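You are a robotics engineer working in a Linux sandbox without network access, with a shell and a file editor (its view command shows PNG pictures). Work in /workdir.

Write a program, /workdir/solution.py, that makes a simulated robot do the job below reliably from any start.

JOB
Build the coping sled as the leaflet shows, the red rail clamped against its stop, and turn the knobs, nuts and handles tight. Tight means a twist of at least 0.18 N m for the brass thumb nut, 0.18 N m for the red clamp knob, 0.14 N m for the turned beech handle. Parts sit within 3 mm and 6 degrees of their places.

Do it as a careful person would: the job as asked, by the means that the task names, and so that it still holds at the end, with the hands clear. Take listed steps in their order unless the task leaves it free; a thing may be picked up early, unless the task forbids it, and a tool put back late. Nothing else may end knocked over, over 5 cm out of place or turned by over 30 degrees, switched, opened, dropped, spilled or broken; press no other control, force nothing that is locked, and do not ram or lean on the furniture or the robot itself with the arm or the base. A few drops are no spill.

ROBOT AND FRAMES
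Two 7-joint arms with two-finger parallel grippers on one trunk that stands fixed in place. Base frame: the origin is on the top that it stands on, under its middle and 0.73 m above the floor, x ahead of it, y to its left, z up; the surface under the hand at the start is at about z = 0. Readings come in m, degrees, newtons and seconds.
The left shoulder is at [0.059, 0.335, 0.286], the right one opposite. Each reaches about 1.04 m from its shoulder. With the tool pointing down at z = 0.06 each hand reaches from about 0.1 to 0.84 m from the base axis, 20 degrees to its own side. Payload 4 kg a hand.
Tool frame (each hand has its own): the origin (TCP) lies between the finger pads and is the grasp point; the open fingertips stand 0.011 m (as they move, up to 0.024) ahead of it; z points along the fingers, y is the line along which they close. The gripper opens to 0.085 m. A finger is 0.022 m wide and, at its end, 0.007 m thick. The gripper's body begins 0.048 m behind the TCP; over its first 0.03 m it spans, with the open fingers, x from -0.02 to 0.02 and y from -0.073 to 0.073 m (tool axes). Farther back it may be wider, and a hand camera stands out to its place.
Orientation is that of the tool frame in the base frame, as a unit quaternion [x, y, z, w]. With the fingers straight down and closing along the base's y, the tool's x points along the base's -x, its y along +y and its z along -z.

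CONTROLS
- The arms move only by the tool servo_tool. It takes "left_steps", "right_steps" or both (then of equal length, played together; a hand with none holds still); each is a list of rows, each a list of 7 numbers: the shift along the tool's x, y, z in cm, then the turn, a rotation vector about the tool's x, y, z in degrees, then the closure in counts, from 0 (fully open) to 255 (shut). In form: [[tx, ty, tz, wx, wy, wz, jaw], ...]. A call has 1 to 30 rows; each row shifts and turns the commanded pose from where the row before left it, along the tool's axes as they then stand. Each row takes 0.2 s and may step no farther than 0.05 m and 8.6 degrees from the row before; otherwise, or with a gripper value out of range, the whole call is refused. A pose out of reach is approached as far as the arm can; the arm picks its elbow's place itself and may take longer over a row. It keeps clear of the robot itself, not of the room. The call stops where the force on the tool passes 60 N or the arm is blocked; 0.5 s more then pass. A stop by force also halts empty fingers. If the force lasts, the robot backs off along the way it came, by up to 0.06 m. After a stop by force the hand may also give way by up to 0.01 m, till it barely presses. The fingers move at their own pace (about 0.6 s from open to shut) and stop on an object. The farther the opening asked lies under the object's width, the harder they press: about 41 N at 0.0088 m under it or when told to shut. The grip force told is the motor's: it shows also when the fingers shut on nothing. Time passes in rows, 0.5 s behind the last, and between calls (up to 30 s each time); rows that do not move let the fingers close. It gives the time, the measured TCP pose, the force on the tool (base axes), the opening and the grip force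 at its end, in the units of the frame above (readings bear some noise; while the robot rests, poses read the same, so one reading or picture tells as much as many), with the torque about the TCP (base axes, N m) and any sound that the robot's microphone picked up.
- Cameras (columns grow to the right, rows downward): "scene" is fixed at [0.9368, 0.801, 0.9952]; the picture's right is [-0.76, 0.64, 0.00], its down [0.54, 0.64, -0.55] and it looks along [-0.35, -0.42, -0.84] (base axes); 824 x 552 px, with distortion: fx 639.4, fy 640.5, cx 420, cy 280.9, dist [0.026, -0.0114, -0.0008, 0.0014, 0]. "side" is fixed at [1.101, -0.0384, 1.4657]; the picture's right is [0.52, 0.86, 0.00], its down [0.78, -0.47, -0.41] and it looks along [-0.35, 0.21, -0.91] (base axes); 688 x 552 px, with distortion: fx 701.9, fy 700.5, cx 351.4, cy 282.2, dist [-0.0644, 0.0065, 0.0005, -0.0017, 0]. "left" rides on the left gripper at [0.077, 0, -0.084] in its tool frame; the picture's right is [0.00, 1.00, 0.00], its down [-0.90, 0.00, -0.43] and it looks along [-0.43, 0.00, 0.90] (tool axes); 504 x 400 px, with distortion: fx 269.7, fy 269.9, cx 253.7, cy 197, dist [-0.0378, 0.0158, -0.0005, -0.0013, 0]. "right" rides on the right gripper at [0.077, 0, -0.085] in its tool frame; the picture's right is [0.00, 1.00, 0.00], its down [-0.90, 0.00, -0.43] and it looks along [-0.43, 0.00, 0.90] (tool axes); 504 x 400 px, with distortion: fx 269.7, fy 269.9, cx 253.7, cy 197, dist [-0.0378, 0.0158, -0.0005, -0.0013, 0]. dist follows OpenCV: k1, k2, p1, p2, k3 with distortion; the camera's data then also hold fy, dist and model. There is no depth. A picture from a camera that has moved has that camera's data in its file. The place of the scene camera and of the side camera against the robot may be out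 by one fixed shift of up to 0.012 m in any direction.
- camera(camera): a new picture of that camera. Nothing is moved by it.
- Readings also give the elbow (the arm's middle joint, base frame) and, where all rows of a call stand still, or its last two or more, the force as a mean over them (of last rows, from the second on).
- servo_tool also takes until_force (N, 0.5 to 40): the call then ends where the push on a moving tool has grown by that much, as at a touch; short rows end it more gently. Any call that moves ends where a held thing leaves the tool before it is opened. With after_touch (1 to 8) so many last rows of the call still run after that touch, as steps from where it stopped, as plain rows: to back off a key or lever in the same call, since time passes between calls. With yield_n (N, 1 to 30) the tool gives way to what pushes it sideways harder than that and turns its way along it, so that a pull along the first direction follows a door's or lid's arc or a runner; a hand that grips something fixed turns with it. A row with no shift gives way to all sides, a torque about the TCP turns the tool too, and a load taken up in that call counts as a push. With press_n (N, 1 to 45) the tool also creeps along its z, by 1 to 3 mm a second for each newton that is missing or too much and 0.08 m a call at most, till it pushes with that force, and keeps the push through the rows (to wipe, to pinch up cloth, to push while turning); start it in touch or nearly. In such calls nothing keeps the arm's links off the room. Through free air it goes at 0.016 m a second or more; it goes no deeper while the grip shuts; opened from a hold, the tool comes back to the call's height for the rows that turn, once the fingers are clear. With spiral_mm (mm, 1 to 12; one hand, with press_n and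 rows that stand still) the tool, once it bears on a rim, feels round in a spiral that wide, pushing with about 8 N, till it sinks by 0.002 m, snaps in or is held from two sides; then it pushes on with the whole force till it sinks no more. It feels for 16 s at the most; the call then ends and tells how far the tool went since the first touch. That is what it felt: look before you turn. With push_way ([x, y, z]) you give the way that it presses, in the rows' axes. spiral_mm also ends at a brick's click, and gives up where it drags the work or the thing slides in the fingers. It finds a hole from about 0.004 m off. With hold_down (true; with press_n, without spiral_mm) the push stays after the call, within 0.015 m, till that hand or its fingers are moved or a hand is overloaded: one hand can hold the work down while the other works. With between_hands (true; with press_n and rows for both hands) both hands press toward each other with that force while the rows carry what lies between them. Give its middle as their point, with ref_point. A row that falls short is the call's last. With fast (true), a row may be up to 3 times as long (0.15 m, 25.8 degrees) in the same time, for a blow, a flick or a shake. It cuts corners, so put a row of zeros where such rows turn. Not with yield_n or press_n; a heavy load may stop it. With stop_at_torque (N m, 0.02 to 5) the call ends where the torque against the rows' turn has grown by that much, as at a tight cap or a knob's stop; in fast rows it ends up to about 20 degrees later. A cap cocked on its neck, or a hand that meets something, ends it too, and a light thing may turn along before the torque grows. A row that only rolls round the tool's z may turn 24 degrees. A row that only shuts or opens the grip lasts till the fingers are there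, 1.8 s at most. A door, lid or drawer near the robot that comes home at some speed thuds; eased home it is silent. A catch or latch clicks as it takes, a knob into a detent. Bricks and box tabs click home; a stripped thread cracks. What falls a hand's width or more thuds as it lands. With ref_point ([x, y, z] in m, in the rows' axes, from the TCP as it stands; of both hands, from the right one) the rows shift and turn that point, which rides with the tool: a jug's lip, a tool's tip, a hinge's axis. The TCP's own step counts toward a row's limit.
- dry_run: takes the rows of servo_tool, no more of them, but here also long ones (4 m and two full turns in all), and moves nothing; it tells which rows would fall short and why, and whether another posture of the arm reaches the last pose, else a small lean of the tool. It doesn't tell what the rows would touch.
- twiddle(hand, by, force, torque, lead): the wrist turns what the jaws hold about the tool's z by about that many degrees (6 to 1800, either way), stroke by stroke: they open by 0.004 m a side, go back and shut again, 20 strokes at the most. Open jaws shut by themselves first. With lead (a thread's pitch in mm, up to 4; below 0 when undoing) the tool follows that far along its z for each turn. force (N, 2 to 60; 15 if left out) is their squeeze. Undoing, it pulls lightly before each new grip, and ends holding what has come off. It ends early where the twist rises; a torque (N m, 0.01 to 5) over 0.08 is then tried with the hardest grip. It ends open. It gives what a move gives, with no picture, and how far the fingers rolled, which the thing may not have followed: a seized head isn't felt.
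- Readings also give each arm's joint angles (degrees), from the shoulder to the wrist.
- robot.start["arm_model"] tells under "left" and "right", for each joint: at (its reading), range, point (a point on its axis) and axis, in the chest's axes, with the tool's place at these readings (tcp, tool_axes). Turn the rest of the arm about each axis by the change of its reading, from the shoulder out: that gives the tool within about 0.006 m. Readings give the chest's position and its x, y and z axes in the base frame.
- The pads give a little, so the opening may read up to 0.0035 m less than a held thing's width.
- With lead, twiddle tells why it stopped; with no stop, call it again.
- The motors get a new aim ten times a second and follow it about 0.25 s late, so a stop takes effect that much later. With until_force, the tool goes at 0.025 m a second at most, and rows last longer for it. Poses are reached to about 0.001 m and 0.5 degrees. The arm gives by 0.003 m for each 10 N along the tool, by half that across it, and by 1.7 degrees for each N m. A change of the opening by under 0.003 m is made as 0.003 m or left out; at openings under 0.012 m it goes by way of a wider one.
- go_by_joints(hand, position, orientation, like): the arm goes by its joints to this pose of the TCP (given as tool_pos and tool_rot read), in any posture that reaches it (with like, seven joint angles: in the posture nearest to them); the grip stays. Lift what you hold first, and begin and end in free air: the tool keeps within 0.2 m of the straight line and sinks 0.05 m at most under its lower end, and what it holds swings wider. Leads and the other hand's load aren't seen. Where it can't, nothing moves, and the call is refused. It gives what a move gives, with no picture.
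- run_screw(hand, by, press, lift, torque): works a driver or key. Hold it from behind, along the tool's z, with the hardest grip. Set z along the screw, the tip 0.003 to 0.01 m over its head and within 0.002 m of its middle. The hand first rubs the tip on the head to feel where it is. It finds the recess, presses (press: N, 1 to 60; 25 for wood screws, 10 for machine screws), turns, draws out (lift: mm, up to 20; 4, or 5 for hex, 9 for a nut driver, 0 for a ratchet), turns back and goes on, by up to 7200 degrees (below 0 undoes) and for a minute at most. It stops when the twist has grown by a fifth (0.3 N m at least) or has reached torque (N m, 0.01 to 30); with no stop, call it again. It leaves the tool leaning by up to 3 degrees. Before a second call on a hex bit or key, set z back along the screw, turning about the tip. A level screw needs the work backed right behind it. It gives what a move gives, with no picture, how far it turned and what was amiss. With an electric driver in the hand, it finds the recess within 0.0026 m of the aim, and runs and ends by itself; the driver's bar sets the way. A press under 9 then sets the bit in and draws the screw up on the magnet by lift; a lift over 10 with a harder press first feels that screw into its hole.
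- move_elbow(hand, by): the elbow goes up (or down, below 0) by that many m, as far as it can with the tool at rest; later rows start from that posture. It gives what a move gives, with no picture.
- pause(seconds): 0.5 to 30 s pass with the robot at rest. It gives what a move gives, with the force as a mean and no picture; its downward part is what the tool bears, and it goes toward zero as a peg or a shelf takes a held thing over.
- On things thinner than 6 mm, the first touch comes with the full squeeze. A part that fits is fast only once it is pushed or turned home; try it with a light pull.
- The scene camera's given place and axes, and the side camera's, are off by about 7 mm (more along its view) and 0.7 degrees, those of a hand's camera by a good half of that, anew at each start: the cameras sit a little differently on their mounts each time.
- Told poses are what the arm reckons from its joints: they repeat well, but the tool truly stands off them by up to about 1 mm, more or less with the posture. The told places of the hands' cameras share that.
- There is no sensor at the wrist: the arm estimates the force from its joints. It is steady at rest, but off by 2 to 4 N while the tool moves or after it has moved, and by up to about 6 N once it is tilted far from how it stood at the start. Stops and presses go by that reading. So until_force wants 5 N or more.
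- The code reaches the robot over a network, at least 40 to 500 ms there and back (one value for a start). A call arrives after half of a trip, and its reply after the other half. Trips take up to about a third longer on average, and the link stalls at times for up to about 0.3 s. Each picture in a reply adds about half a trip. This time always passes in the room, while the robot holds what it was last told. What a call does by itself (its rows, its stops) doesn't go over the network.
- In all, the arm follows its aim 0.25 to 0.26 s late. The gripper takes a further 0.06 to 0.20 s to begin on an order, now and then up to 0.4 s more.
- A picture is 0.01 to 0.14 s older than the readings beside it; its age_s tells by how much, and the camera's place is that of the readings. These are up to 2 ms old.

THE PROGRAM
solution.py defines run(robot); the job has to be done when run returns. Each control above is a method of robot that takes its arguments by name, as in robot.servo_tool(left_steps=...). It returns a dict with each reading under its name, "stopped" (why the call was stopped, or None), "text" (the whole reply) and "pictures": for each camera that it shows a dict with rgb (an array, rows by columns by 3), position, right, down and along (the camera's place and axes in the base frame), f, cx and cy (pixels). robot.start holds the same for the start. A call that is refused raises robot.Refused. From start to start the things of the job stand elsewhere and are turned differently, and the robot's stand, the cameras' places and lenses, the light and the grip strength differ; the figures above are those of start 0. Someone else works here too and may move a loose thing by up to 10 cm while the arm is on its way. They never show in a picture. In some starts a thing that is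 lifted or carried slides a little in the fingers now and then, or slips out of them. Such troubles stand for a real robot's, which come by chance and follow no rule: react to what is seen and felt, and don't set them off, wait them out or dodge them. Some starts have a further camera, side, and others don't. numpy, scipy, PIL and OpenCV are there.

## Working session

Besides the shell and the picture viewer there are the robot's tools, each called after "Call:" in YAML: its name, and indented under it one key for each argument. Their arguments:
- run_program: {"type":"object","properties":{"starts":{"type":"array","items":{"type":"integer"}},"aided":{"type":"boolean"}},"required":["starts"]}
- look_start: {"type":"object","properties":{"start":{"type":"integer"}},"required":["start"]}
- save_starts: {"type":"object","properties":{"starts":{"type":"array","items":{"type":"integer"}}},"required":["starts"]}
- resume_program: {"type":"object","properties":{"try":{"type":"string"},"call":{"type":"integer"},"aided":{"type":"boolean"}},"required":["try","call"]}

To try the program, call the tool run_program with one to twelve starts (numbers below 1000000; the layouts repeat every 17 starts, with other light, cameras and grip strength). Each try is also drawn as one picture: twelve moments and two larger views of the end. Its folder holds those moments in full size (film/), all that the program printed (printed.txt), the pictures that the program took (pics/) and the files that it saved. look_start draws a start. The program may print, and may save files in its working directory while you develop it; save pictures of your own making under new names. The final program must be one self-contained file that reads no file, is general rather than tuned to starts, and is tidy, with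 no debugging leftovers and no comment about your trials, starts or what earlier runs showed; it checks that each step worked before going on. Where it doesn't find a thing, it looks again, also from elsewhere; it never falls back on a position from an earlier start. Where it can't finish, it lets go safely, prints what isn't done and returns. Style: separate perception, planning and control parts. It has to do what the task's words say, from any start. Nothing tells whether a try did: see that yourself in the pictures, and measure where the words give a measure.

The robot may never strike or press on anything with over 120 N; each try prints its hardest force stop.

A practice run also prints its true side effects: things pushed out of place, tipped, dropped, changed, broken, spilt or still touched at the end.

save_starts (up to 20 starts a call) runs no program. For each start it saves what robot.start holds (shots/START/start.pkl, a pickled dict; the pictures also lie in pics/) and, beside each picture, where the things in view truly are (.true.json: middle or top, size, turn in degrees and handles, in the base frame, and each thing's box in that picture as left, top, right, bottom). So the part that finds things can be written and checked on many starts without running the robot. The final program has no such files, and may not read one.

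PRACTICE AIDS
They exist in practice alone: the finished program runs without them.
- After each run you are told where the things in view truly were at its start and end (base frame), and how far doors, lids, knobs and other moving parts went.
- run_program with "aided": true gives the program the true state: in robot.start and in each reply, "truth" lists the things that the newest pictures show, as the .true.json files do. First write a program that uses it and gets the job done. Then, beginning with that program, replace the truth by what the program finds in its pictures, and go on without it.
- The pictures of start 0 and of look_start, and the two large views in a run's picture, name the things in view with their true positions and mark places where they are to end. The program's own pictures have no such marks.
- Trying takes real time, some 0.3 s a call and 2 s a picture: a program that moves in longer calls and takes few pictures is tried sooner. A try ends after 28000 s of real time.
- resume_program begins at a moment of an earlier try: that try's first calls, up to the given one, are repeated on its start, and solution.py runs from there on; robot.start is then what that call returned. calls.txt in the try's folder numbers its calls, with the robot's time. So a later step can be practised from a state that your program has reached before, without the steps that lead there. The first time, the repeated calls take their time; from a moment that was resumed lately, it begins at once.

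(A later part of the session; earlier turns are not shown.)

```bash
cd /workdir; cat dev/lg.sh; for s in 0 2; do echo == $s; grep -v "fly\|aim\|   w[0-9]" runs/014_start$s/log.txt | cut -c1-200; done
```

```text
#!/bin/bash
# lg.sh run from to [grep -v pattern]
awk "/STEP $2 /,/STEP $3 /" /workdir/runs/$1/log.txt | sed 's/left joints allow[^]]*\]//; s/right joints allow[^]]*\]//' | grep -v '^   >> *$' | grep -v "^   stop:\|changed by as much\|torque grew${4:+\\|$4}" | cut -c1-${W:-175}
== 0
   >> right hand out of reach, approached as far as the arm can: row 1
STEP 9 knob clock 49.5 real 140 cpu 45
  t=50 move knob [0.663 0.556 0.022] tilt 0 sc 0.70 left c0.1 tilts 0/0 w37 gaps 8/4 drop 0 -> place
   gripped w 38.1/37.1 F 41.0 off [-0.7  0.   0.3]
   in: above 7.0 (depth 6.9 travel 9.4) side [-0.1  0.2] F [0.5 0.1 0.8]
   screw from j7 -5.9 above 7.0
   stroke t=107.9 total 120 above 6.3 side [ 0.2 -0.1] F [-1.8  0.2  8.9] Tz -0.05 j7 82.2 w 0.0381 elbow z 0.52
   stroke t=117.7 total 360 above 4.8 side [0.7 0.3] F [-1.6  1.1  7.4] Tz -0.02 j7 80.2 w 0.0381 elbow z 0.51
   stroke t=129.7 total 600 above 4.5 side [0.8 0.7] F [-0.8 -0.8  9.5] Tz -0.06 j7 80.0 w 0.0381 elbow z 0.51
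   stroke t=139.4 total 840 above 3.4 side [1.  1.3] F [0.3 1.9 8.7] Tz -0.04 j7 79.8 w 0.0381 elbow z 0.50
   stroke t=149.4 total 1080 above 1.8 side [0.4 0.5] F [-2.6  1.   7.2] Tz -0.06 j7 78.6 w 0.0381 elbow z 0.50
   stroke t=159.5 total 1320 above 1.0 side [0.5 0.4] F [-3.7  0.9  8.3] Tz 0.05 j7 81.2 w 0.0381 elbow z 0.51
   stroke t=169.2 total 1560 above 0.1 side [ 0.2 -0.3] F [-2.7  0.6  8.4] Tz 0.04 j7 81.4 w 0.0381 elbow z 0.51
   stroke t=181.9 total 1800 above -1.6 side [0.7 0.2] F [-0.6  1.6  8.4] Tz -0.06 j7 80.6 w 0.0381 elbow z 0.51
   stroke t=191.7 total 2040 above -2.0 side [0.3 0.4] F [-3.5  1.6  9.9] Tz -0.04 j7 77.2 w 0.0381 elbow z 0.48
   >> stopped in row 8 (left hand): the torque grew by the amount asked; the commanded pose is now the measured one
   stroke t=199.9 total 2162 above -3.1 side [1.1 0.7] F [2.  0.4 2.3] Tz -0.32 j7 -6.8 w 0.0381 elbow z 0.57
   twists [0.23 0.49] idle -0.04 [ 0.1 -0.8  6.9]
   tight after 2162 deg, above -2.8
   UNDO [-0.4  -0.33 -0.28 -0.46 -0.44 -0.39 -0.3  -0.28 -0.09] [-4.  -1.   9.8]
   REDO [-0.05  0.24  0.25  0.08  0.55  1.17  1.23  1.35  1.24  1.21  1.2   0.89
  0.8   0.75] [ 1.1 -0.6 13.4]
   left knob seen True 0.69 caught False misses [0.2 0.3 1.2]
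STEP 16 nut clock 231.4 real 369 cpu 47
  t=231 move nut [0.549 0.5   0.016] tilt 0 sc 0.82 left c0.1 tilts 0/0 w26 gaps 8/4 drop 0 -> place
   gripped w 26.8/26.2 F 40.9 off [ 0.  -0.  -0.2]
   in: above 5.8 (depth 5.9 travel 8.4) side [0.1 0.3] F [-0.3  0.7  1.2]
   screw from j7 8.0 above 5.8
   stroke t=259.6 total 120 above 5.3 side [0. 0.] F [-1.4  0.5  6.4] Tz -0.25 j7 89.1 w 0.0268 elbow z 0.46
   stroke t=270.9 total 360 above 4.1 side [0.8 0.5] F [-0.1  0.3  9. ] Tz 0.04 j7 90.7 w 0.0264 elbow z 0.47
   twists [0.3  0.19 0.1  0.26 0.16 0.35 0.22] idle -0.25 [1.9 1.4 9.1]
   tight after 360 deg, above 3.9
   UNDO [-0.06 -0.02 -0.12 -0.15 -0.04 -0.18 -0.07 -0.2  -0.19] [-2.7  1.2  7.7]
   REDO [-0.08 -0.24 -0.05 -0.05 -0.19 -0.15  0.02 -0.01 -0.08  0.01 -0.16 -0.11
 -0.21 -0.19] [-2.5 -0.2 18. ]
   left nut seen True 0.64 caught False misses [1.1 2.9 0.3]
  t=308 move nut [0.659 0.142 0.077] tilt 0 sc 0.64 left c0.1 tilts 0/0 w26 gaps 8/4 drop 0 -> place
  t=312 move nut [0.656 0.141 0.077] tilt 0 sc 0.66 left c0.1 tilts 0/0 w26 gaps 8/4 drop 0 -> place
   gripped w 26.0/26.2 F 40.9 off [ 0.3 -0.1 -0.2]
   screw from j7 1.8 above 3.0
   stroke t=323.9 total 120 above 2.8 side [1.7 0.2] F [2.6 3.6 7. ] Tz -0.12 j7 96.1 w 0.026 elbow z 0.46
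   stroke t=334.1 total 360 above 1.6 side [-0.6 -1.7] F [-3.2 -1.9  8.4] Tz 0.06 j7 98.6 w 0.026 elbow z 0.48
   stroke t=344.2 total 600 above 0.8 side [ 0.2 -1.2] F [-1.3 -0.1  9.3] Tz -0.13 j7 95.9 w 0.026 elbow z 0.47
   stroke t=354.4 total 840 above -0.8 side [ 0.1 -1.2] F [-2.2 -0.8  6.9] Tz -0.2 j7 95.4 w 0.026 elbow z 0.46
   stroke t=366.2 total 1080 above -1.8 side [ 0.1 -1.1] F [0.5 0.5 8.4] Tz -0.14 j7 97.2 w 0.026 elbow z 0.47
   stroke t=377.0 total 1320 above -2.6 side [ 0.3 -1.2] F [-0.5  0.3  8. ] Tz -0.16 j7 97.2 w 0.026 elbow z 0.47
   stroke t=387.2 total 1560 above -3.4 side [ 0.3 -1.1] F [ 0.7 -0.9  8. ] Tz -0.02 j7 96.4 w 0.026 elbow z 0.47
   >> stopped in row 10 (left hand): the torque grew by the amount asked; the commanded pose is now the measured one
   stroke t=396.7 total 1735 above -5.7 side [ 0.6 -0.8] F [ 2.  -0.4  1.6] Tz -0.16 j7 47.1 w 0.0268 elbow z 0.52
   twists [0.39 0.44] idle -0.13 [-0.8  0.6  6.5]
   tight after 1735 deg, above -5.8
   UNDO [-0.53 -0.52 -0.33 -0.35 -0.27 -0.17 -0.13 -0.21 -0.25] [-1.1 -0.7  7.5]
   REDO [-0.04  0.05  0.02  0.21  0.23  0.15  0.18  0.18  0.41  0.46  0.36  0.4
  0.28  0.14] [-1.9 -0.8 12.2]
   left nut seen True 0.73 caught False misses [ 0.3 -0.   0.1]
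STEP 18 handle clock 427.9 real 633 cpu 50
  t=428 move handle [0.464 0.453 0.025] tilt 89 sc 0.76 left c4.1 tilts 44/45 w32 gaps 8/4 drop 0 -> rest 0 [0.568 0.496 0.046]
   MISHAP the handle or the base isn't where it was
   >> left hand out of reach, approached as far as the arm can: row 1
   looked round [0.464 0.453 0.025] missing {}
  t=446 move handle [0.47  0.455 0.025] tilt 87 sc 0.83 left c4.1 tilts 42/45 w32 gaps 8/4 drop 0 -> rest 0 [0.568 0.496 0.046]
   gripped w 31.7/32.0 F 40.2 off [ 0.7 -0.4 -0.8]
   >> stopped in row 4 (left hand): the force on the tool changed by as much as was asked; the commanded pose now lies on the row's line, as far along as the tool got
   >> stopped in row 3 (left hand): the force on the tool changed by as much as was asked; the commanded pose now lies on the row's line, as far along as the tool got
  t=476 move handle [0.569 0.493 0.046] tilt 0 sc 0.48 left c0.1 tilts 0/0 w32 gaps 8/4 drop 0 -> place
   gripped w 31.2/32.0 F 40.9 off [ 0.5 -0.3  0.4]
   in: above 8.9 (depth 8.9 travel 11.4) side [0.1 0.2] F [ 0.9 -0.9  0.5]
   screw from j7 -3.2 above 8.9
   stroke t=504.2 total 120 above 3.6 side [0.2 0.5] F [ 0.1 -1.5 -2.3] Tz -0.01 j7 82.8 w 0.0312 elbow z 0.44
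   stroke t=514.3 total 360 above 7.6 side [0.4 0.7] F [-0.6  1.6  7.8] Tz -0.02 j7 85.4 w 0.0312 elbow z 0.46
   stroke t=524.4 total 600 above 6.8 side [1.  1.2] F [-0.7  0.8  9.4] Tz -0.14 j7 84.8 w 0.0312 elbow z 0.46
   stroke t=534.6 total 840 above 5.3 side [0.6 0.3] F [-1.6  1.4  6.1] Tz 0.1 j7 84.3 w 0.0308 elbow z 0.45
   stroke t=544.7 total 1080 above 4.8 side [0.6 0.3] F [-1.4 -0.8  9.1] Tz 0.12 j7 88.2 w 0.0312 elbow z 0.48
   >> stopped in row 3 (left hand): the torque grew by the amount asked; the commanded pose is now the measured one
   stroke t=551.7 total 1089 above 3.3 side [0.4 0.1] F [1.1 0.1 1.3] Tz -0.23 j7 -94.5 w 0.0312 elbow z 0.48
   twists [0.08 0.04 0.58] idle -0.01 [-1.  -1.   6.5]
   tight after 1089 deg, above 3.2
   UNDO [-0.08 -0.18 -0.17 -0.36 -0.3  -0.12 -0.22 -0.34 -0.35] [0.5 1.3 6.6]
   REDO [ 0.08  0.13 -0.11  0.07  0.42  0.58  0.5   0.43  0.49  0.62  0.55  0.46
  0.34  0.51] [-0.3 -2.8 13.4]
   >> left hand out of reach, approached as far as the arm can: row 1
   left handle seen True 0.67 caught False misses [0.5 1.2 0.1]
== 2
STEP 9 knob clock 49.8 real 133 cpu 37
  t=50 move knob [0.63  0.578 0.022] tilt 0 sc 0.74 left c0.1 tilts 0/0 w37 gaps 8/4 drop 0 -> place
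   gripped w 37.9/37.1 F 24.7 off [-0.2 -0.4  0.6]
   in: above 6.8 (depth 6.9 travel 9.4) side [-0.6 -0. ] F [ 1.3 -1.3 -0.2]
   screw from j7 3.6 above 6.8
   stroke t=106.5 total 120 above 6.4 side [ 1.3 -0.2] F [-1.   0.5  6.7] Tz 0.1 j7 92.0 w 0.0379 elbow z 0.52
   stroke t=116.2 total 360 above 5.4 side [ 1.8 -0.1] F [0.8 1.6 6.2] Tz -0.03 j7 90.4 w 0.0379 elbow z 0.50
   stroke t=125.5 total 600 above 4.6 side [ 1.5 -0.5] F [-0.4  0.6  5.8] Tz 0.09 j7 89.6 w 0.0379 elbow z 0.50
   stroke t=135.1 total 840 above 3.4 side [1.9 0.1] F [-0.4  0.   6.6] Tz 0.03 j7 89.4 w 0.0379 elbow z 0.50
   stroke t=145.1 total 1080 above 2.1 side [ 1.1 -0.3] F [-0.1 -0.4  7.2] Tz 0.05 j7 89.6 w 0.0379 elbow z 0.50
   stroke t=154.5 total 1320 above 1.0 side [ 1.5 -0.1] F [2.7 0.4 5.9] Tz 0.01 j7 88.0 w 0.0379 elbow z 0.49
   stroke t=163.9 total 1560 above -0.4 side [1.8 0.2] F [2.  2.  5.9] Tz 0.04 j7 87.6 w 0.0379 elbow z 0.48
   stroke t=173.7 total 1800 above -0.9 side [1.2 0.1] F [ 1.3 -2.1  7.2] Tz 0.05 j7 89.7 w 0.0379 elbow z 0.50
   stroke t=183.5 total 2040 above -1.9 side [ 1.1 -0.1] F [-1.7  0.8  6.8] Tz -0.1 j7 89.1 w 0.0379 elbow z 0.49
   >> stopped in row 8 (left hand): the torque grew by the amount asked; the commanded pose is now the measured one
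   stroke t=191.5 total 2157 above -2.9 side [1.1 0.7] F [ 3.2  0.7 -0.3] Tz -0.1 j7 1.6 w 0.0384 elbow z 0.58
   twists [0.18 0.14 0.77] idle 0.04 [ 1.9 -1.7  5.7]
   tight after 2157 deg, above -3.1
   UNDO [-0.31 -0.32 -0.32 -0.21 -0.24 -0.18 -0.15 -0.15 -0.13] [-2.6 -0.2  9.3]
   REDO [0.21 0.28 0.34 0.19 0.67 0.59 0.76 0.81 0.79 0.68 0.67 0.55 0.53 0.47] [ 1.1 -2.1  6.7]
   left knob seen True 0.63 caught False misses [0.6 0.1 0.7]
STEP 16 nut clock 221.9 real 336 cpu 39
  t=222 move nut [0.661 0.515 0.016] tilt 0 sc 0.83 left c0.1 tilts 0/0 w26 gaps 8/4 drop 0 -> place
   gripped w 26.0/26.2 F 24.3 off [-0.2  0.6 -0.3]
   in: above 5.2 (depth 5.9 travel 8.4) side [-0.2  0. ] F [ 0.7  0.  -3.6]
   screw from j7 18.4 above 5.2
   stroke t=249.6 total 120 above 5.3 side [1.6 0.2] F [-0.6  0.   5. ] Tz -0.01 j7 99.2 w 0.026 elbow z 0.46
   stroke t=259.7 total 360 above 4.9 side [2.2 0.1] F [ 2.8 -0.5  7.6] Tz -0.1 j7 98.1 w 0.026 elbow z 0.46
   stroke t=269.6 total 600 above 3.6 side [ 2.1 -0.1] F [0.4 1.  5. ] Tz 0.1 j7 98.4 w 0.026 elbow z 0.46
   stroke t=279.7 total 840 above 2.5 side [2.  0.2] F [0.3 0.9 5.9] Tz 0.11 j7 102.4 w 0.026 elbow z 0.48
   stroke t=289.8 total 1080 above 1.0 side [ 2.1 -0.1] F [0.9 0.  6.3] Tz 0.04 j7 101.9 w 0.026 elbow z 0.48
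   stroke t=300.2 total 1320 above -0.6 side [ 2.1 -0. ] F [0.9 0.8 5.5] Tz 0.02 j7 102.0 w 0.026 elbow z 0.48
   stroke t=310.3 total 1560 above -2.1 side [ 1.6 -0.7] F [ 1.5 -0.3  3.8] Tz 0.06 j7 101.3 w 0.026 elbow z 0.47
   stroke t=320.2 total 1800 above -2.1 side [ 1.5 -0.3] F [0.6 1.2 5.4] Tz 0.08 j7 98.6 w 0.026 elbow z 0.46
   stroke t=330.4 total 2040 above -3.7 side [ 1.6 -0.5] F [-0.8  1.1  4. ] Tz 0.02 j7 98.7 w 0.026 elbow z 0.46
   >> stopped in row 10 (left hand): the torque grew by the amount asked; the commanded pose is now the measured one
   stroke t=340.8 total 2222 above -7.1 side [1.7 0.3] F [ 2.1 -0.2 -0.5] Tz 0.06 j7 57.3 w 0.0264 elbow z 0.52
   twists [0.36 0.3  0.15 0.07 0.03 0.11 0.23 0.32] idle 0.04 [-0.7 -0.1  1.5]
   tight after 2222 deg, above -9.2
   UNDO [-0.05 -0.16 -0.22 -0.26 -0.29 -0.29 -0.25 -0.21 -0.15] [ 1.1 -0.1  3.6]
   REDO [0.23 0.26 0.33 0.33 0.22 0.29 0.12 0.07 0.07 0.07 0.23 0.28 0.28 0.2 ] [-0.2 -0.7  5.5]
   left nut seen True 0.70 caught False misses [0.4 0.4 0.2]
STEP 18 handle clock 376.7 real 547 cpu 41
  t=377 move handle [0.427 0.533 0.025] tilt 89 sc 0.76 left c3.9 tilts 44/45 w32 gaps 8/4 drop 0 -> rest 0 [0.604 0.659 0.038]
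   MISHAP the handle or the base isn't where it was
   looked round [0.427 0.533 0.025] missing {}
  t=396 move handle [0.425 0.527 0.025] tilt 87 sc 0.78 left c3.8 tilts 42/45 w32 gaps 8/4 drop 0 -> rest 0 [0.604 0.659 0.038]
   gripped w 31.6/32.0 F 24.6 off [-0.4  0.  -0.9]
  t=432 move handle [0.603 0.659 0.038] tilt 0 sc 0.48 left c0.1 tilts 0/0 w32 gaps 8/4 drop 0 -> place
   gripped w 31.2/32.0 F 23.8 off [-0.6 -0.7  0.2]
   in: above 9.4 (depth 8.9 travel 11.4) side [ 0.2 -0.1] F [ 1.3 -2.1  0. ]
   >> left hand out of reach, approached as far as the arm can: row 1
   screw from j7 9.4 above 9.9
   stroke t=462.1 total 120 above 4.3 side [-0.2  0.2] F [ 1.   1.1 -0.5] Tz 0.02 j7 91.5 w 0.0312 elbow z 0.43
   stroke t=472.1 total 360 above 8.8 side [ 0.6 -1.2] F [-0.5 -0.7  6.5] Tz 0.13 j7 93.8 w 0.0312 elbow z 0.45
   stroke t=482.3 total 600 above 7.6 side [ 0.4 -1.2] F [ 0.4 -1.5  9. ] Tz 0.11 j7 98.3 w 0.0312 elbow z 0.48
   stroke t=492.6 total 840 above 6.2 side [ 0.5 -1.1] F [ 0.1 -0.3  4. ] Tz 0.06 j7 95.8 w 0.0307 elbow z 0.46
   stroke t=502.6 total 1079 above 5.4 side [ 0.9 -1.2] F [ 1.1 -0.2  6. ] Tz 0.31 j7 94.1 w 0.0312 elbow z 0.46
   >> stopped in row 3 (left hand): the torque grew by the amount asked; the commanded pose is now the measured one
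   stroke t=511.1 total 1112 above 3.2 side [-0.4 -3.1] F [ 1.5 -0.1  0.5] Tz -0.09 j7 -70.4 w 0.0312 elbow z 0.52
   twists [0.32 0.28 0.3  0.25] idle 0.11 [-2.2  1.1  4.5]
   tight after 1112 deg, above 2.7
   UNDO [-0.11 -0.09 -0.15 -0.15 -0.17 -0.14 -0.1  -0.17 -0.18] [2.  2.2 5.9]
   REDO [0.15 0.19 0.14 0.22 0.23 0.26 0.27 0.36 0.41 0.39 0.27 0.34 0.36 0.27] [-0.7 -1.5  8.4]
   >> left hand out of reach, approached as far as the arm can: row 1
   left handle seen True 0.61 caught False misses [0.7 1.1 0. ]
```

```bash
cd /workdir; for s in 3 4; do echo == $s; grep -v "fly\|aim\|   w[0-9]" runs/014_start$s/log.txt | cut -c1-170; done
```

```text
== 3
   >> right hand out of reach, approached as far as the arm can: row 1
STEP 9 knob clock 60.9 real 138 cpu 37
  t=61 move knob [0.48  0.525 0.022] tilt 0 sc 0.77 left c0.1 tilts 0/0 w37 gaps 8/4 drop 0 -> place
   gripped w 38.2/37.1 F 38.6 off [ 0.9 -0.   0.1]
   in: above 7.3 (depth 6.9 travel 9.4) side [-0.2  0. ] F [-0.4 -0.6  3. ]
   >> left hand out of reach, approached as far as the arm can: row 1
   screw from j7 -1.4 above 7.4
   stroke t=127.3 total 120 above 6.5 side [1.9 0.4] F [-0.1  1.  10.6] Tz 0.04 j7 78.0 w 0.0382 elbow z 0.54
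   stroke t=137.1 total 360 above 5.4 side [ 0.1 -0.7] F [-3.6  0.6 11. ] Tz 0.01 j7 73.6 w 0.0382 elbow z 0.51
   stroke t=147.4 total 600 above 3.6 side [ 0.6 -0.2] F [-4.1 -0.7  7.1] Tz 0.0 j7 74.4 w 0.0382 elbow z 0.52
   stroke t=157.5 total 840 above 2.8 side [ 0.3 -0.5] F [-5.7  1.8  8.5] Tz 0.03 j7 73.9 w 0.0382 elbow z 0.51
   stroke t=167.7 total 1080 above 1.9 side [ 0.5 -0.1] F [-3.   2.3  9.4] Tz 0.02 j7 76.2 w 0.0382 elbow z 0.53
   stroke t=177.5 total 1320 above 0.6 side [-0. -0.] F [-5.9  3.3 10.8] Tz 0.12 j7 74.2 w 0.0382 elbow z 0.52
   stroke t=187.6 total 1560 above -0.5 side [0.6 0.4] F [-2.7  3.8  9.8] Tz 0.0 j7 73.1 w 0.0382 elbow z 0.51
   stroke t=197.9 total 1800 above -1.2 side [ 0.3 -0.4] F [-4.9  4.4 10. ] Tz 0.03 j7 72.9 w 0.0382 elbow z 0.51
   stroke t=208.0 total 2040 above -3.2 side [ 0.5 -0. ] F [-3.8  0.   6.4] Tz 0.05 j7 74.6 w 0.0382 elbow z 0.52
   >> stopped in row 8 (left hand): the torque grew by the amount asked; the commanded pose is now the measured one
   stroke t=216.8 total 2163 above -3.4 side [ 1.8 -1.1] F [ 0.   1.  -0.7] Tz -0.18 j7 -0.8 w 0.0385 elbow z 0.61
   twists [0.23 0.27 0.65] idle 0.03 [ 0.3 -1.9  6.9]
   tight after 2163 deg, above -3.4
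   UNDO [-0.2  -0.27 -0.27 -0.24 -0.22 -0.23 -0.18 -0.12 -0.1 ] [-3.6 -0.2 10.2]
   REDO [0.12 0.16 0.23 0.26 0.96 0.88 1.06 1.05 0.88 0.96 0.92 0.8  0.76 0.63] [-1.9  0.6 10.8]
   left knob seen True 0.64 caught False misses [0.6 0.7 0.3]
STEP 16 nut clock 259.8 real 370 cpu 39
  t=260 move nut [0.594 0.503 0.016] tilt 0 sc 0.80 left c0.1 tilts 0/0 w26 gaps 8/4 drop 0 -> place
   gripped w 26.3/26.2 F 38.6 off [-0.2  0.3 -0.3]
   in: above 5.9 (depth 5.9 travel 8.4) side [-0.2  0.4] F [-3.4 -1.2  1. ]
   >> left hand out of reach, approached as far as the arm can: row 1
   screw from j7 9.6 above 5.9
   stroke t=295.5 total 120 above 5.1 side [0.7 0.4] F [-1.4  1.6  7.7] Tz 0.08 j7 66.7 w 0.0259 elbow z 0.55
   stroke t=305.5 total 360 above 4.2 side [-0.  -0.1] F [-1.3  2.4  8.5] Tz 0.05 j7 64.7 w 0.0259 elbow z 0.54
   stroke t=315.2 total 600 above 2.9 side [0.4 0.2] F [-1.6 -1.4  9.5] Tz 0.15 j7 65.5 w 0.0259 elbow z 0.54
   stroke t=325.6 total 840 above 1.8 side [0.3 0.2] F [-2.9  1.4  9. ] Tz -0.06 j7 63.9 w 0.0259 elbow z 0.54
   stroke t=335.5 total 1080 above 0.7 side [0.6 0.5] F [-2.1  0.6 10.9] Tz 0.08 j7 68.5 w 0.0259 elbow z 0.56
   stroke t=345.5 total 1320 above -0.9 side [0.7 1.1] F [-5.1  3.4  9.4] Tz -0.01 j7 64.0 w 0.0259 elbow z 0.54
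   stroke t=355.6 total 1560 above -1.6 side [0.3 0.6] F [-2.1  2.3  8.7] Tz 0.08 j7 65.9 w 0.0259 elbow z 0.54
   stroke t=365.3 total 1800 above -2.6 side [0.5 0.5] F [-6.1  0.7  8.2] Tz 0.02 j7 63.7 w 0.0259 elbow z 0.53
   stroke t=375.7 total 2040 above -3.5 side [0.3 0.6] F [-5.4  0.6  9.7] Tz -0.04 j7 69.2 w 0.0259 elbow z 0.56
   >> stopped in row 8 (left hand): the torque grew by the amount asked; the commanded pose is now the measured one
   stroke t=384.9 total 2167 above -5.4 side [0.2 0.7] F [-0.7  0.4  1.7] Tz 0.0 j7 -4.9 w 0.0263 elbow z 0.63
   twists [0.25 0.2  0.2  0.18 0.1  0.14 0.37 0.41 0.39] idle 0.05 [-0.9 -1.7  3.7]
   tight after 2167 deg, above -7.2
   UNDO [-0.06 -0.05  0.01 -0.1  -0.19 -0.21 -0.24 -0.26 -0.26] [-2.9  4.4  9. ]
   REDO [ 0.23  0.22  0.28  0.37  0.28  0.15  0.14 -0.01  0.11  0.31  0.36  0.33
  0.3   0.26] [-1.1  0.5  6.9]
   left nut seen True 0.69 caught False misses [0.6 0.8 0.1]
STEP 18 handle clock 435.5 real 601 cpu 40
  t=436 move handle [0.445 0.678 0.016] tilt 89 sc 0.76 left c4.0 tilts 44/45 w32 gaps 8/4 drop 0 -> rest 0 [0.544 0.657 0.038]
   width 0.0205 0.032
   MISHAP the handle isn't gripped
   >> left hand out of reach, approached as far as the arm can: row 1
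   looked round [0.444 0.678 0.016] missing {}
  t=483 move handle [0.537 0.666 0.015] tilt 88 sc 0.79 left c3.9 tilts 28/60 w32 gaps 8/4 drop 0 -> rest 0 [0.536 0.657 0.038]
   >> left hand out of reach, approached as far as the arm can: row 1
   gripped w 31.7/32.0 F 38.7 off [0.4 0.3 0. ]
  t=527 move handle [0.535 0.657 0.038] tilt 0 sc 0.71 left c0.1 tilts 0/0 w32 gaps 8/4 drop 0 -> place
   gripped w 31.3/32.0 F 37.6 off [ 0.1  0.4 -0.2]
   in: above 8.6 (depth 8.9 travel 11.4) side [ 0.4 -0.2] F [-1.8  1.   2.2]
   screw from j7 -13.2 above 8.6
   stroke t=561.1 total 120 above 3.9 side [0.1 0.3] F [-2.3  2.1 -0.9] Tz -0.07 j7 63.7 w 0.0313 elbow z 0.56
   stroke t=570.7 total 360 above 7.1 side [0.3 0.4] F [-4.3  6.3 10.9] Tz 0.05 j7 62.0 w 0.0313 elbow z 0.56
   stroke t=580.8 total 600 above 6.3 side [-0.1 -0.2] F [-3.4  0.1 13.6] Tz 0.03 j7 61.2 w 0.0313 elbow z 0.55
   stroke t=593.5 total 840 above 4.9 side [-0.3 -0.5] F [-3.4  0.3 11.1] Tz 0.06 j7 64.5 w 0.031 elbow z 0.57
   stroke t=603.4 total 1079 above 4.2 side [-0.   0.1] F [-3.5  4.4 12.5] Tz 0.21 j7 59.8 w 0.0313 elbow z 0.54
   >> stopped in row 3 (left hand): the torque grew by the amount asked; the commanded pose is now the measured one
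   stroke t=610.6 total 1099 above 2.2 side [-0.4 -0.1] F [-1.5  0.   2. ] Tz -0.2 j7 -60.4 w 0.0317 elbow z 0.60
   twists [0.18 0.33 0.29 0.38 0.59] idle 0.05 [-3.  1.  7.]
   tight after 1099 deg, above 1.1
   UNDO [-0.22 -0.18 -0.18 -0.16 -0.15 -0.15 -0.1  -0.09 -0.08] [-6.1 -0.1 12. ]
   REDO [0.22 0.25 0.22 0.28 0.3  0.52 0.49 0.42 0.38 0.58 0.67 0.53 0.37 0.52] [-2.  -1.3 11.6]
   >> left hand out of reach, approached as far as the arm can: row 1
   left handle seen True 0.51 caught False misses [0.4 0.3 0.4]
== 4
   >> right hand out of reach, approached as far as the arm can: row 1
STEP 9 knob clock 46.8 real 122 cpu 35
  t=47 move knob [0.6   0.612 0.022] tilt 0 sc 0.75 left c0.1 tilts 0/0 w37 gaps 8/4 drop 0 -> place
   gripped w 37.9/37.1 F 43.6 off [-0.1  0.2  0.5]
   in: above 6.9 (depth 6.9 travel 9.4) side [-0.1  0. ] F [ 0.   0.4 -1.5]
   screw from j7 -1.2 above 6.9
   stroke t=105.5 total 120 above 6.5 side [-0.  -0.1] F [-2.2  2.2  8.5] Tz 0.13 j7 80.9 w 0.0379 elbow z 0.53
   stroke t=114.9 total 360 above 5.5 side [0.8 0.5] F [-1.1  3.1  9.2] Tz 0.11 j7 81.4 w 0.0379 elbow z 0.53
   stroke t=124.3 total 600 above 4.3 side [-0.  -0.1] F [-2.8  2.5  9.2] Tz 0.08 j7 78.2 w 0.0379 elbow z 0.51
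   stroke t=133.5 total 840 above 3.8 side [ 0.1 -0.1] F [-2.   1.2  7.6] Tz 0.1 j7 79.6 w 0.0379 elbow z 0.52
   stroke t=142.9 total 1080 above 1.9 side [ 0.5 -0. ] F [-0.7  1.8  5.3] Tz 0.17 j7 81.4 w 0.0379 elbow z 0.53
   stroke t=152.3 total 1320 above 1.6 side [0.3 0.2] F [-1.1  2.7  8.8] Tz 0.14 j7 80.0 w 0.0379 elbow z 0.52
   stroke t=161.5 total 1559 above 0.5 side [0.7 0.4] F [-0.7  4.3 10.1] Tz 0.09 j7 77.0 w 0.0379 elbow z 0.50
   stroke t=170.9 total 1800 above -0.9 side [-0.1 -0.1] F [-2.9  3.4  9.1] Tz 0.08 j7 79.0 w 0.0379 elbow z 0.51
   stroke t=180.7 total 2040 above -2.1 side [0.3 0.1] F [-1.8  1.8  8.8] Tz 0.13 j7 78.7 w 0.0379 elbow z 0.51
   >> stopped in row 8 (left hand): the torque grew by the amount asked; the commanded pose is now the measured one
   stroke t=189.0 total 2162 above -2.4 side [ 1.2 -0. ] F [ 2.8  0.9 -0.5] Tz -0.26 j7 0.4 w 0.0384 elbow z 0.61
   twists [0.26 0.2  0.52] idle 0.11 [-0.5 -0.4  7.1]
   tight after 2162 deg, above -2.5
   UNDO [-0.13 -0.19 -0.16 -0.14 -0.14 -0.12 -0.06 -0.09 -0.14] [-3.4  2.2  8. ]
   REDO [0.23 0.24 0.31 0.21 0.77 1.21 1.28 1.21 1.1  0.96 1.18 0.98 0.98 1.03] [ 2.  -0.6 14.9]
   left knob seen True 0.68 caught False misses [ 0.1 -0.5  0.6]
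STEP 16 nut clock 219.3 real 334 cpu 37
  t=219 move nut [0.621 0.543 0.016] tilt 0 sc 0.79 left c0.1 tilts 0/0 w26 gaps 8/4 drop 0 -> place
   gripped w 26.4/26.2 F 43.6 off [0.5 0.3 0.1]
   in: above 5.1 (depth 5.9 travel 8.4) side [-0.6 -0. ] F [-0.8 -1.3 -1.3]
   screw from j7 17.7 above 5.1
   stroke t=247.3 total 120 above 4.8 side [1.3 0.6] F [-1.4 -0.6  6. ] Tz 0.2 j7 73.7 w 0.026 elbow z 0.57
   stroke t=256.2 total 360 above 4.2 side [0.5 0.3] F [0.9 0.9 8.1] Tz 0.06 j7 69.8 w 0.026 elbow z 0.55
   stroke t=265.1 total 600 above 3.0 side [0.7 0.6] F [-0.8  3.1  7.7] Tz 0.15 j7 70.0 w 0.026 elbow z 0.55
   stroke t=274.3 total 840 above 2.1 side [1.4 0.9] F [0.1 1.9 9.1] Tz 0.07 j7 72.4 w 0.026 elbow z 0.56
   stroke t=283.3 total 1080 above 1.2 side [1.2 0.7] F [-0.4  1.2 11.2] Tz 0.18 j7 71.1 w 0.026 elbow z 0.56
   stroke t=292.4 total 1320 above 0.1 side [1.3 1.1] F [-0.1  3.5 10.7] Tz 0.04 j7 70.0 w 0.026 elbow z 0.55
   stroke t=303.5 total 1560 above -1.0 side [1.  0.5] F [-0.9  3.1  9. ] Tz 0.16 j7 73.1 w 0.026 elbow z 0.57
   stroke t=312.5 total 1800 above -2.1 side [1.4 1.2] F [ 0.6  2.2 12.4] Tz -0.01 j7 74.3 w 0.026 elbow z 0.58
   stroke t=321.8 total 2040 above -3.0 side [1.5 0.8] F [-1.6  3.5 11.6] Tz 0.13 j7 68.9 w 0.026 elbow z 0.55
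   >> stopped in row 8 (left hand): the torque grew by the amount asked; the commanded pose is now the measured one
   stroke t=329.8 total 2171 above -4.7 side [1.5 1. ] F [ 1.6 -0.7  1.3] Tz 0.06 j7 6.0 w 0.0268 elbow z 0.65
   twists [ 0.22  0.27  0.33 -0.01  0.12  0.21] idle 0.13 [-1.1  0.2  5.4]
   tight after 2171 deg, above -6.1
   UNDO [-0.21 -0.16 -0.11 -0.11 -0.23 -0.17 -0.25 -0.14 -0.29] [-0.7  2.7 15.7]
   REDO [0.28 0.38 0.42 0.53 0.4  0.67 0.63 0.51 0.44 0.38 0.22 0.4  0.76 0.68] [1.3 2.2 5.4]
   left nut seen True 0.71 caught False misses [0.4 0.6 0.2]
STEP 18 handle clock 365.7 real 539 cpu 39
  t=366 move handle [0.513 0.612 0.025] tilt 89 sc 0.78 left c3.5 tilts 44/45 w32 gaps 8/4 drop 0 -> rest 0 [0.556 0.714 0.038]
   MISHAP the handle or the base isn't where it was
   >> left hand out of reach, approached as far as the arm can: row 1
   >> left hand out of reach, approached as far as the arm can: row 1
   looked round [0.513 0.612 0.025] missing {}
  t=393 move handle [0.508 0.61  0.025] tilt 88 sc 0.80 left c3.5 tilts 43/45 w32 gaps 8/4 drop 0 -> rest 0 [0.556 0.714 0.038]
   gripped w 31.6/32.0 F 43.7 off [-0.1  0.4  0.1]
  t=424 move handle [0.556 0.714 0.038] tilt 0 sc 0.44 left c0.1 tilts 0/0 w32 gaps 8/4 drop 0 -> place
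   gripped w 31.6/32.0 F 43.6 off [ 0.6  0.9 -0.2]
   >> left hand out of reach, approached as far as the arm can: row 1
   in: above 9.0 (depth 8.9 travel 11.4) side [ 0.3 -0.1] F [ 1.1  0.  -0.5]
   screw from j7 -1.9 above 9.0
   stroke t=455.1 total 120 above 3.7 side [0.7 0.8] F [-0.8  1.8 -2.1] Tz 0.12 j7 85.0 w 0.0316 elbow z 0.52
   stroke t=464.6 total 360 above 7.3 side [1.5 0.4] F [1.2 1.8 6.5] Tz 0.23 j7 83.7 w 0.0312 elbow z 0.52
   stroke t=474.2 total 600 above 6.9 side [1.2 0.4] F [-1.5  4.3  8.7] Tz 0.23 j7 83.3 w 0.0312 elbow z 0.52
   stroke t=483.6 total 840 above 5.5 side [1.1 0.4] F [1.3 2.4 9. ] Tz 0.21 j7 82.7 w 0.0312 elbow z 0.51
   stroke t=493.3 total 1079 above 4.1 side [1.2 0.2] F [1.2 4.6 8.8] Tz 0.4 j7 84.1 w 0.0312 elbow z 0.53
   >> stopped in row 3 (left hand): the torque grew by the amount asked; the commanded pose is now the measured one
   stroke t=500.0 total 1088 above 3.4 side [-0.4  0.4] F [-0.2  1.7 -1.5] Tz -0.05 j7 -65.9 w 0.0312 elbow z 0.53
   twists [0.11 0.08 0.22 0.29 0.51] idle 0.23 [-3.2  2.   6.3]
   tight after 1088 deg, above 3.0
   UNDO [-0.09 -0.18 -0.14 -0.16 -0.15 -0.14 -0.11 -0.06  0.  ] [-1.5  1.5  9.6]
   REDO [0.32 0.16 0.34 0.46 0.34 0.64 0.51 0.51 0.41 0.69 0.83 0.68 0.56 0.69] [-2.4 -0.4 11.5]
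   >> left hand out of reach, approached as far as the arm can: row 1
   left handle seen True 0.59 caught False misses [0.7 0.9 0.2]
```

View /workdir/runs/014_start4/film.png

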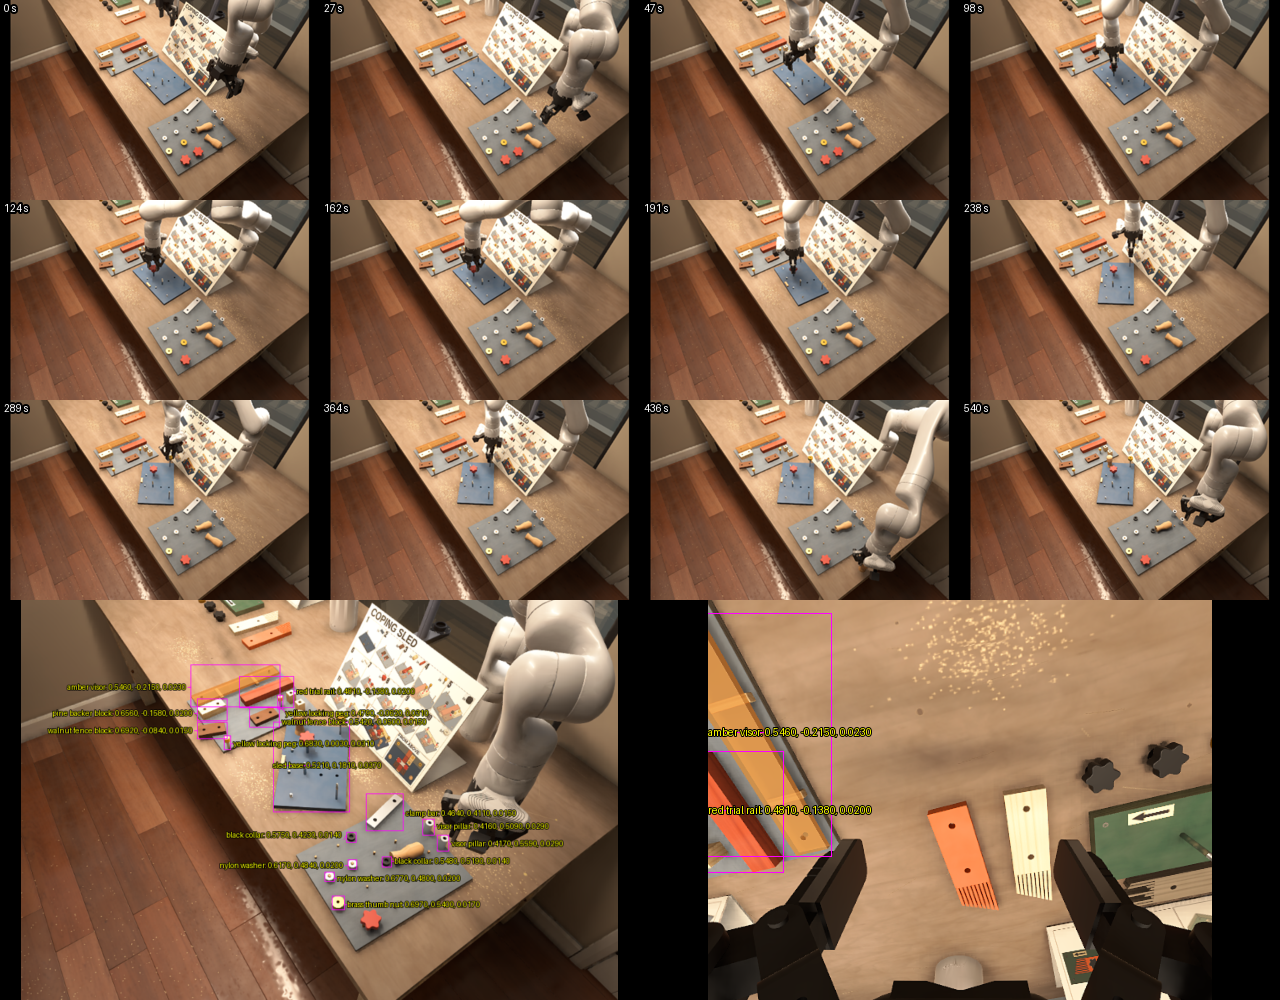

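```bash
cd /workdir; for r in 007 008 009 010; do echo == $r; ls runs/${r}_start0 | head -20 | tr '\n' ' '; grep -i -h "twid\|twist" runs/${r}_start0/*.txt | cut -c1-400 | head -8; done; cat src/14_kit.py
```

```text
== 007
calls.txt film film.png hand.pkl pics printed.txt solution.py 27 51.0 s twiddle
29 112.8 s twiddle
31 175.4 s twiddle
33 231.4 s twiddle
twiddle {'by': 180, 'lead': 1.25, 'force': 20} t 51.0 p [0.5291, 0.2502, 0.0859] F [0.7, -0.7, 1.7] T [0.16, 0.03, -0.22] w 0.0568 g 0.0 j7 132.5 fingers rolled: 180.0 | strokes: 2
twiddle {'by': 720, 'lead': 1.25, 'force': 20} t 112.8 p [0.5273, 0.2508, 0.0846] F [-0.1, 0.7, 1.8] T [-0.03, -0.09, -0.12] w 0.0563 g 0.0 j7 133.7 fingers rolled: 720.0 | strokes: 5
twiddle {'by': 1800, 'lead': 1.25, 'force': 20, 'torque': 0.25} t 175.4 p [0.5251, 0.2529, 0.0835] F [1.9, 0.1, 1.3] T [0.18, 0.26, -0.17] w 0.0561 g 0.0 j7 168.4 fingers rolled: 760.0 | strokes: 5
twiddle {'by': 1800, 'lead': 1.25, 'force': 20, 'torque': 0.25} t 231.4 p [0.5237, 0.2539, 0.0823] F [1.5, -0.4, 0.8] T [0.06, 0.11, -0.17] w 0.0568 g 0.2 j7 87.9 fingers rolled: 476.0 | strokes: 5 | stopped: the twist at the wrist rose to the torque asked for
== 008
calls.txt film film.png pics printed.txt solution.py == 009
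calls.txt film film.png pics printed.txt solution.py == 010
calls.txt film film.png hand.pkl pics printed.txt solution.py 27 51.0 s twiddle
29 112.8 s twiddle
31 175.4 s twiddle

BASE_TOP, MAT_TOP = 12.0, 8.5  # mm
CLAMP_STUDS = [(side * 38.5, -20) for side in (-1, 1)]
DOWELS = [(side * 38.5, -62) for side in (-1, 1)]
VISOR_STUDS = [(side * 115, 66) for side in (-1, 1)]
HANDLE_STUDS = [(side * 115, -48) for side in (-1, 1)]
PEG_HOLES = [(38.5, 22), (38.5, 64)]
MAT_PINS = {16.5: [(120, -95), (60, -95), (120, 25), (60, 25), (115, 92), (35, 92), (-110, 25), (-110, 92)],
            20.5: [(120, -35), (60, -35), (0, -35), (-60, -35)]}  # by the height of their tops


def base_shape():
    shape = Shape().box((289.6, 179.6, BASE_TOP), (0, 0, BASE_TOP / 2)).box((31.8, 9.8, 10), (0, -82, 17))
    for places, radius, top in ((CLAMP_STUDS, 3.5, 56), (DOWELS, 3.5, 21.5), (VISOR_STUDS, 2.8, 74),
                                (HANDLE_STUDS, 3.3, 24)):
        for at in places:
            shape.lathe([(BASE_TOP, radius), (top - 1, radius), (top, radius - 0.6)], at, rims=(1,))
    for at in PEG_HOLES:
        shape.hole(4.0, BASE_TOP, 1, at)
    return shape


def pin_mat_shape():
    shape = Shape().box((309.6, 249.6, MAT_TOP), (0, 0, MAT_TOP / 2))
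    for top, places in MAT_PINS.items():
        for at in places:
            shape.cylinder(2.3, MAT_TOP, top, at, rims=(1,))
    return shape


def block_mat_shape():
    shape = Shape().box((309.6, 249.6, MAT_TOP), (0, 0, MAT_TOP / 2))
    for y in (50, 100):
        shape.box((22, 22, 32), (-110, y, MAT_TOP + 16)).hole(4.1, MAT_TOP + 32, 1, (-110, y))
    for x in (-60, 60):
        shape.add_block((x - 5, x + 5), (-122, -68), (MAT_TOP, 18.5))
    return shape


def leaflet_shape():
    """A card that leans back from its foot, with the frames of its lowest pictures on the face toward x."""
    face, across, up = axes = turn(NORTH, -30).T
    shape = Shape().box((3, 420, 297), up * 153 - face * 1.5, axes)
    frames = [((y, 12), (y, 100)) for y in (-121, -41, 80)] + [((y, 15), (y, 83)) for y in (85, 195)]
    frames += [((-201, 100), (201, 100)), ((85, 15), (195, 15)), ((85, 83), (195, 83))]
    for start, end in np.array(frames) @ (across, up):
        shape.add_creases(np.linspace(start, end, 16), unit(end - start), face, face, 50, 50)
    return shape


def block_shape(size, hole_radius=0.0, hole_y=0.0):
    shape = Shape(spacing=4.0).box(size)
    for side in (-1, 1) if hole_radius else ():
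        shape.bore(hole_radius, size[2], (0, side * hole_y))
    return shape


def ring_shape(radius, height, hole_radius):
    return Shape().cylinder(radius, -height / 2, height / 2).bore(hole_radius, height)


def knob_shape():
    shape = Shape(coloured=4).star(18.2, 2.65, 0.4, 13.1)
    return shape.cylinder(10.9, -13.1, 0.4, rims=(-1,)).hole(4.3, -13.1, -1)


def nut_shape():
    return Shape(coloured=2).cylinder(13.1, -3, 8).cylinder(7.5, -8, -3, rims=(-1,)).bore(2.7, 16)


def peg_shape():
    shape = Shape().cylinder(7.7, 9.2, 21.5).cylinder(3.7, -19.5, 9.2, rims=(-1,))
    return shape.lathe([(-21.5, 2.6), (-19.5, 3.7)], rims=())


def handle_shape():
    shape = Shape(coloured=2).lathe([(-14.4, 10.1), (6.4, 15.8), (26, 16), (31.3, 14.8), (37.6, 7.7)], rims=(1,))
    return shape.lathe([(-37.6, 14.7), (-14.4, 10.1)], rims=(-1,)).hole(4.4, -37.6, -1)


@dataclass
class Kind:
    """A sort of thing. Blocks are long along y, round things stand along z."""
    shape: Shape
    colour: str
    form: str  # "round", "block", or "board" for what stands level on the bench and isn't picked up
    count: int = 1
    either_way_up: bool = False
    clear_score: float = 0.62  # a find that scores this much needs no second opinion
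    lying: float = 90  # the tilt at which it comes to rest when it falls over
    lobes: int = 24  # how many turns about z leave it the same

    def __post_init__(self):
        if self.form == "block":
            self.either_way_up, self.lobes = True, 2

    @property
    def height(self):
        return np.ptp(self.shape.corners[:, 2])


KINDS = {
    "base": Kind(base_shape(), "blue", "board"),
    "pin mat": Kind(pin_mat_shape(), "mat", "board"),
    "block mat": Kind(block_mat_shape(), "mat", "board"),
    "leaflet": Kind(leaflet_shape(), "paper", "board"),
    "visor": Kind(block_shape((47.7, 280, 7.7), 3.4, 115), "amber", "block"),
    "rail": Kind(block_shape((36.1, 166, 21.4)), "orange", "block"),
    "fence": Kind(block_shape((39.9, 76, 11.6), 4.0, 21), "walnut", "block", 2),
    "backer": Kind(block_shape((36.1, 76, 21.6), 4.0, 21), "pine", "block"),
    "bar": Kind(block_shape((26, 115.2, 11.5), 4.1, 38.5), "metal", "block"),
    "knob": Kind(knob_shape(), "red", "round", 2, clear_score=0.52, lying=58, lobes=6),
    "handle": Kind(handle_shape(), "beech", "round", 2, clear_score=0.55, lying=88),
    "nut": Kind(nut_shape(), "brass", "round", 2, lying=44),
    "peg": Kind(peg_shape(), "yellow", "round", 2, clear_score=0.55, lying=82),
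    "collar": Kind(ring_shape(10, 9.8, 4.5), "black", "round", 2, True),
    "washer": Kind(ring_shape(10, 4.8, 3.8), "white", "round", 2, True),
    "pillar": Kind(ring_shape(9, 40, 3.4), "metal", "round", 2, True, 0.55),
}


@dataclass(eq=False)
class Place:
    """Where a part belongs, in the frame of the sled's base and in millimetres."""
    name: str
    at: tuple  # the part's middle
    height: float
    travel: float  # from where it first meets its studs, holes or neighbours down to its seat
    drop: float = 0  # how far it may be left to slide down by itself
    yaw: float = 0
    pitch: float = 0  # of its thread
    slide: float = 0  # it is lowered so far short of its stop, along the base's y, and then pushed up to it

    @property
    def pose(self):
        return Pose(turn(UP, self.yaw), np.r_[self.at, self.height] * MM)

    def misses(self, on_base):
        """How far a pose lies aside of the place and above it (mm), and by how many degrees it is turned."""
        kind, offset = KINDS[self.name], self.pose.local(on_base.t) / MM
        tilt = min(on_base.tilt, 180 - on_base.tilt) if kind.either_way_up else on_base.tilt
        yaw = wrap(2 * (heading(on_base.R[:, 1]) - heading(self.pose.R[:, 1]))) / 2 if kind.form == "block" else 0
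        return np.hypot(*offset[:2]), offset[2], np.hypot(tilt, yaw)

    def seats(self, on_base):
        aside, above, turned = self.misses(on_base)
        return np.hypot(aside, above) < 2.4 and turned < (2.5 if KINDS[self.name].form == "block" else 5)

    def threads(self, on_base):
        """Whether a part in this pose sits on the place's threaded stud, at any height."""
        aside, above, turned = self.misses(on_base)
        return self.pitch and aside < 3.5 and -3 < above < self.travel + 2 and turned < 8


LEAFLET = [
    *(Place("fence", (x, -41), 18.6, travel=43.4, drop=3) for x, _ in CLAMP_STUDS),
    Place("backer", (38.5, 43), 23.6, travel=0),
    Place("rail", (0, 6), 23.6, travel=12, slide=2),
    *(Place("peg", at, 25.9, travel=30.2, drop=13) for at in PEG_HOLES),
    *(Place("collar", at, 29.6, travel=31.4, drop=14) for at in CLAMP_STUDS),
    Place("bar", (0, -20), 40.6, travel=21.4, drop=3, yaw=90),
    *(Place("knob", at, 59.7, travel=9.4, pitch=1.25) for at in CLAMP_STUDS),
    *(Place("pillar", at, 32.6, travel=61.4, drop=14) for at in VISOR_STUDS),
    Place("visor", (0, 66), 56.6, travel=21.4, drop=3, yaw=90),
    *(Place("washer", at, 63.1, travel=13.4, drop=9) for at in VISOR_STUDS),
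    *(Place("nut", at, 73.6, travel=8.4, pitch=1.0) for at in VISOR_STUDS),
    *(Place("handle", at, 50.2, travel=11.4, pitch=1.25) for at in HANDLE_STUDS),
]
```

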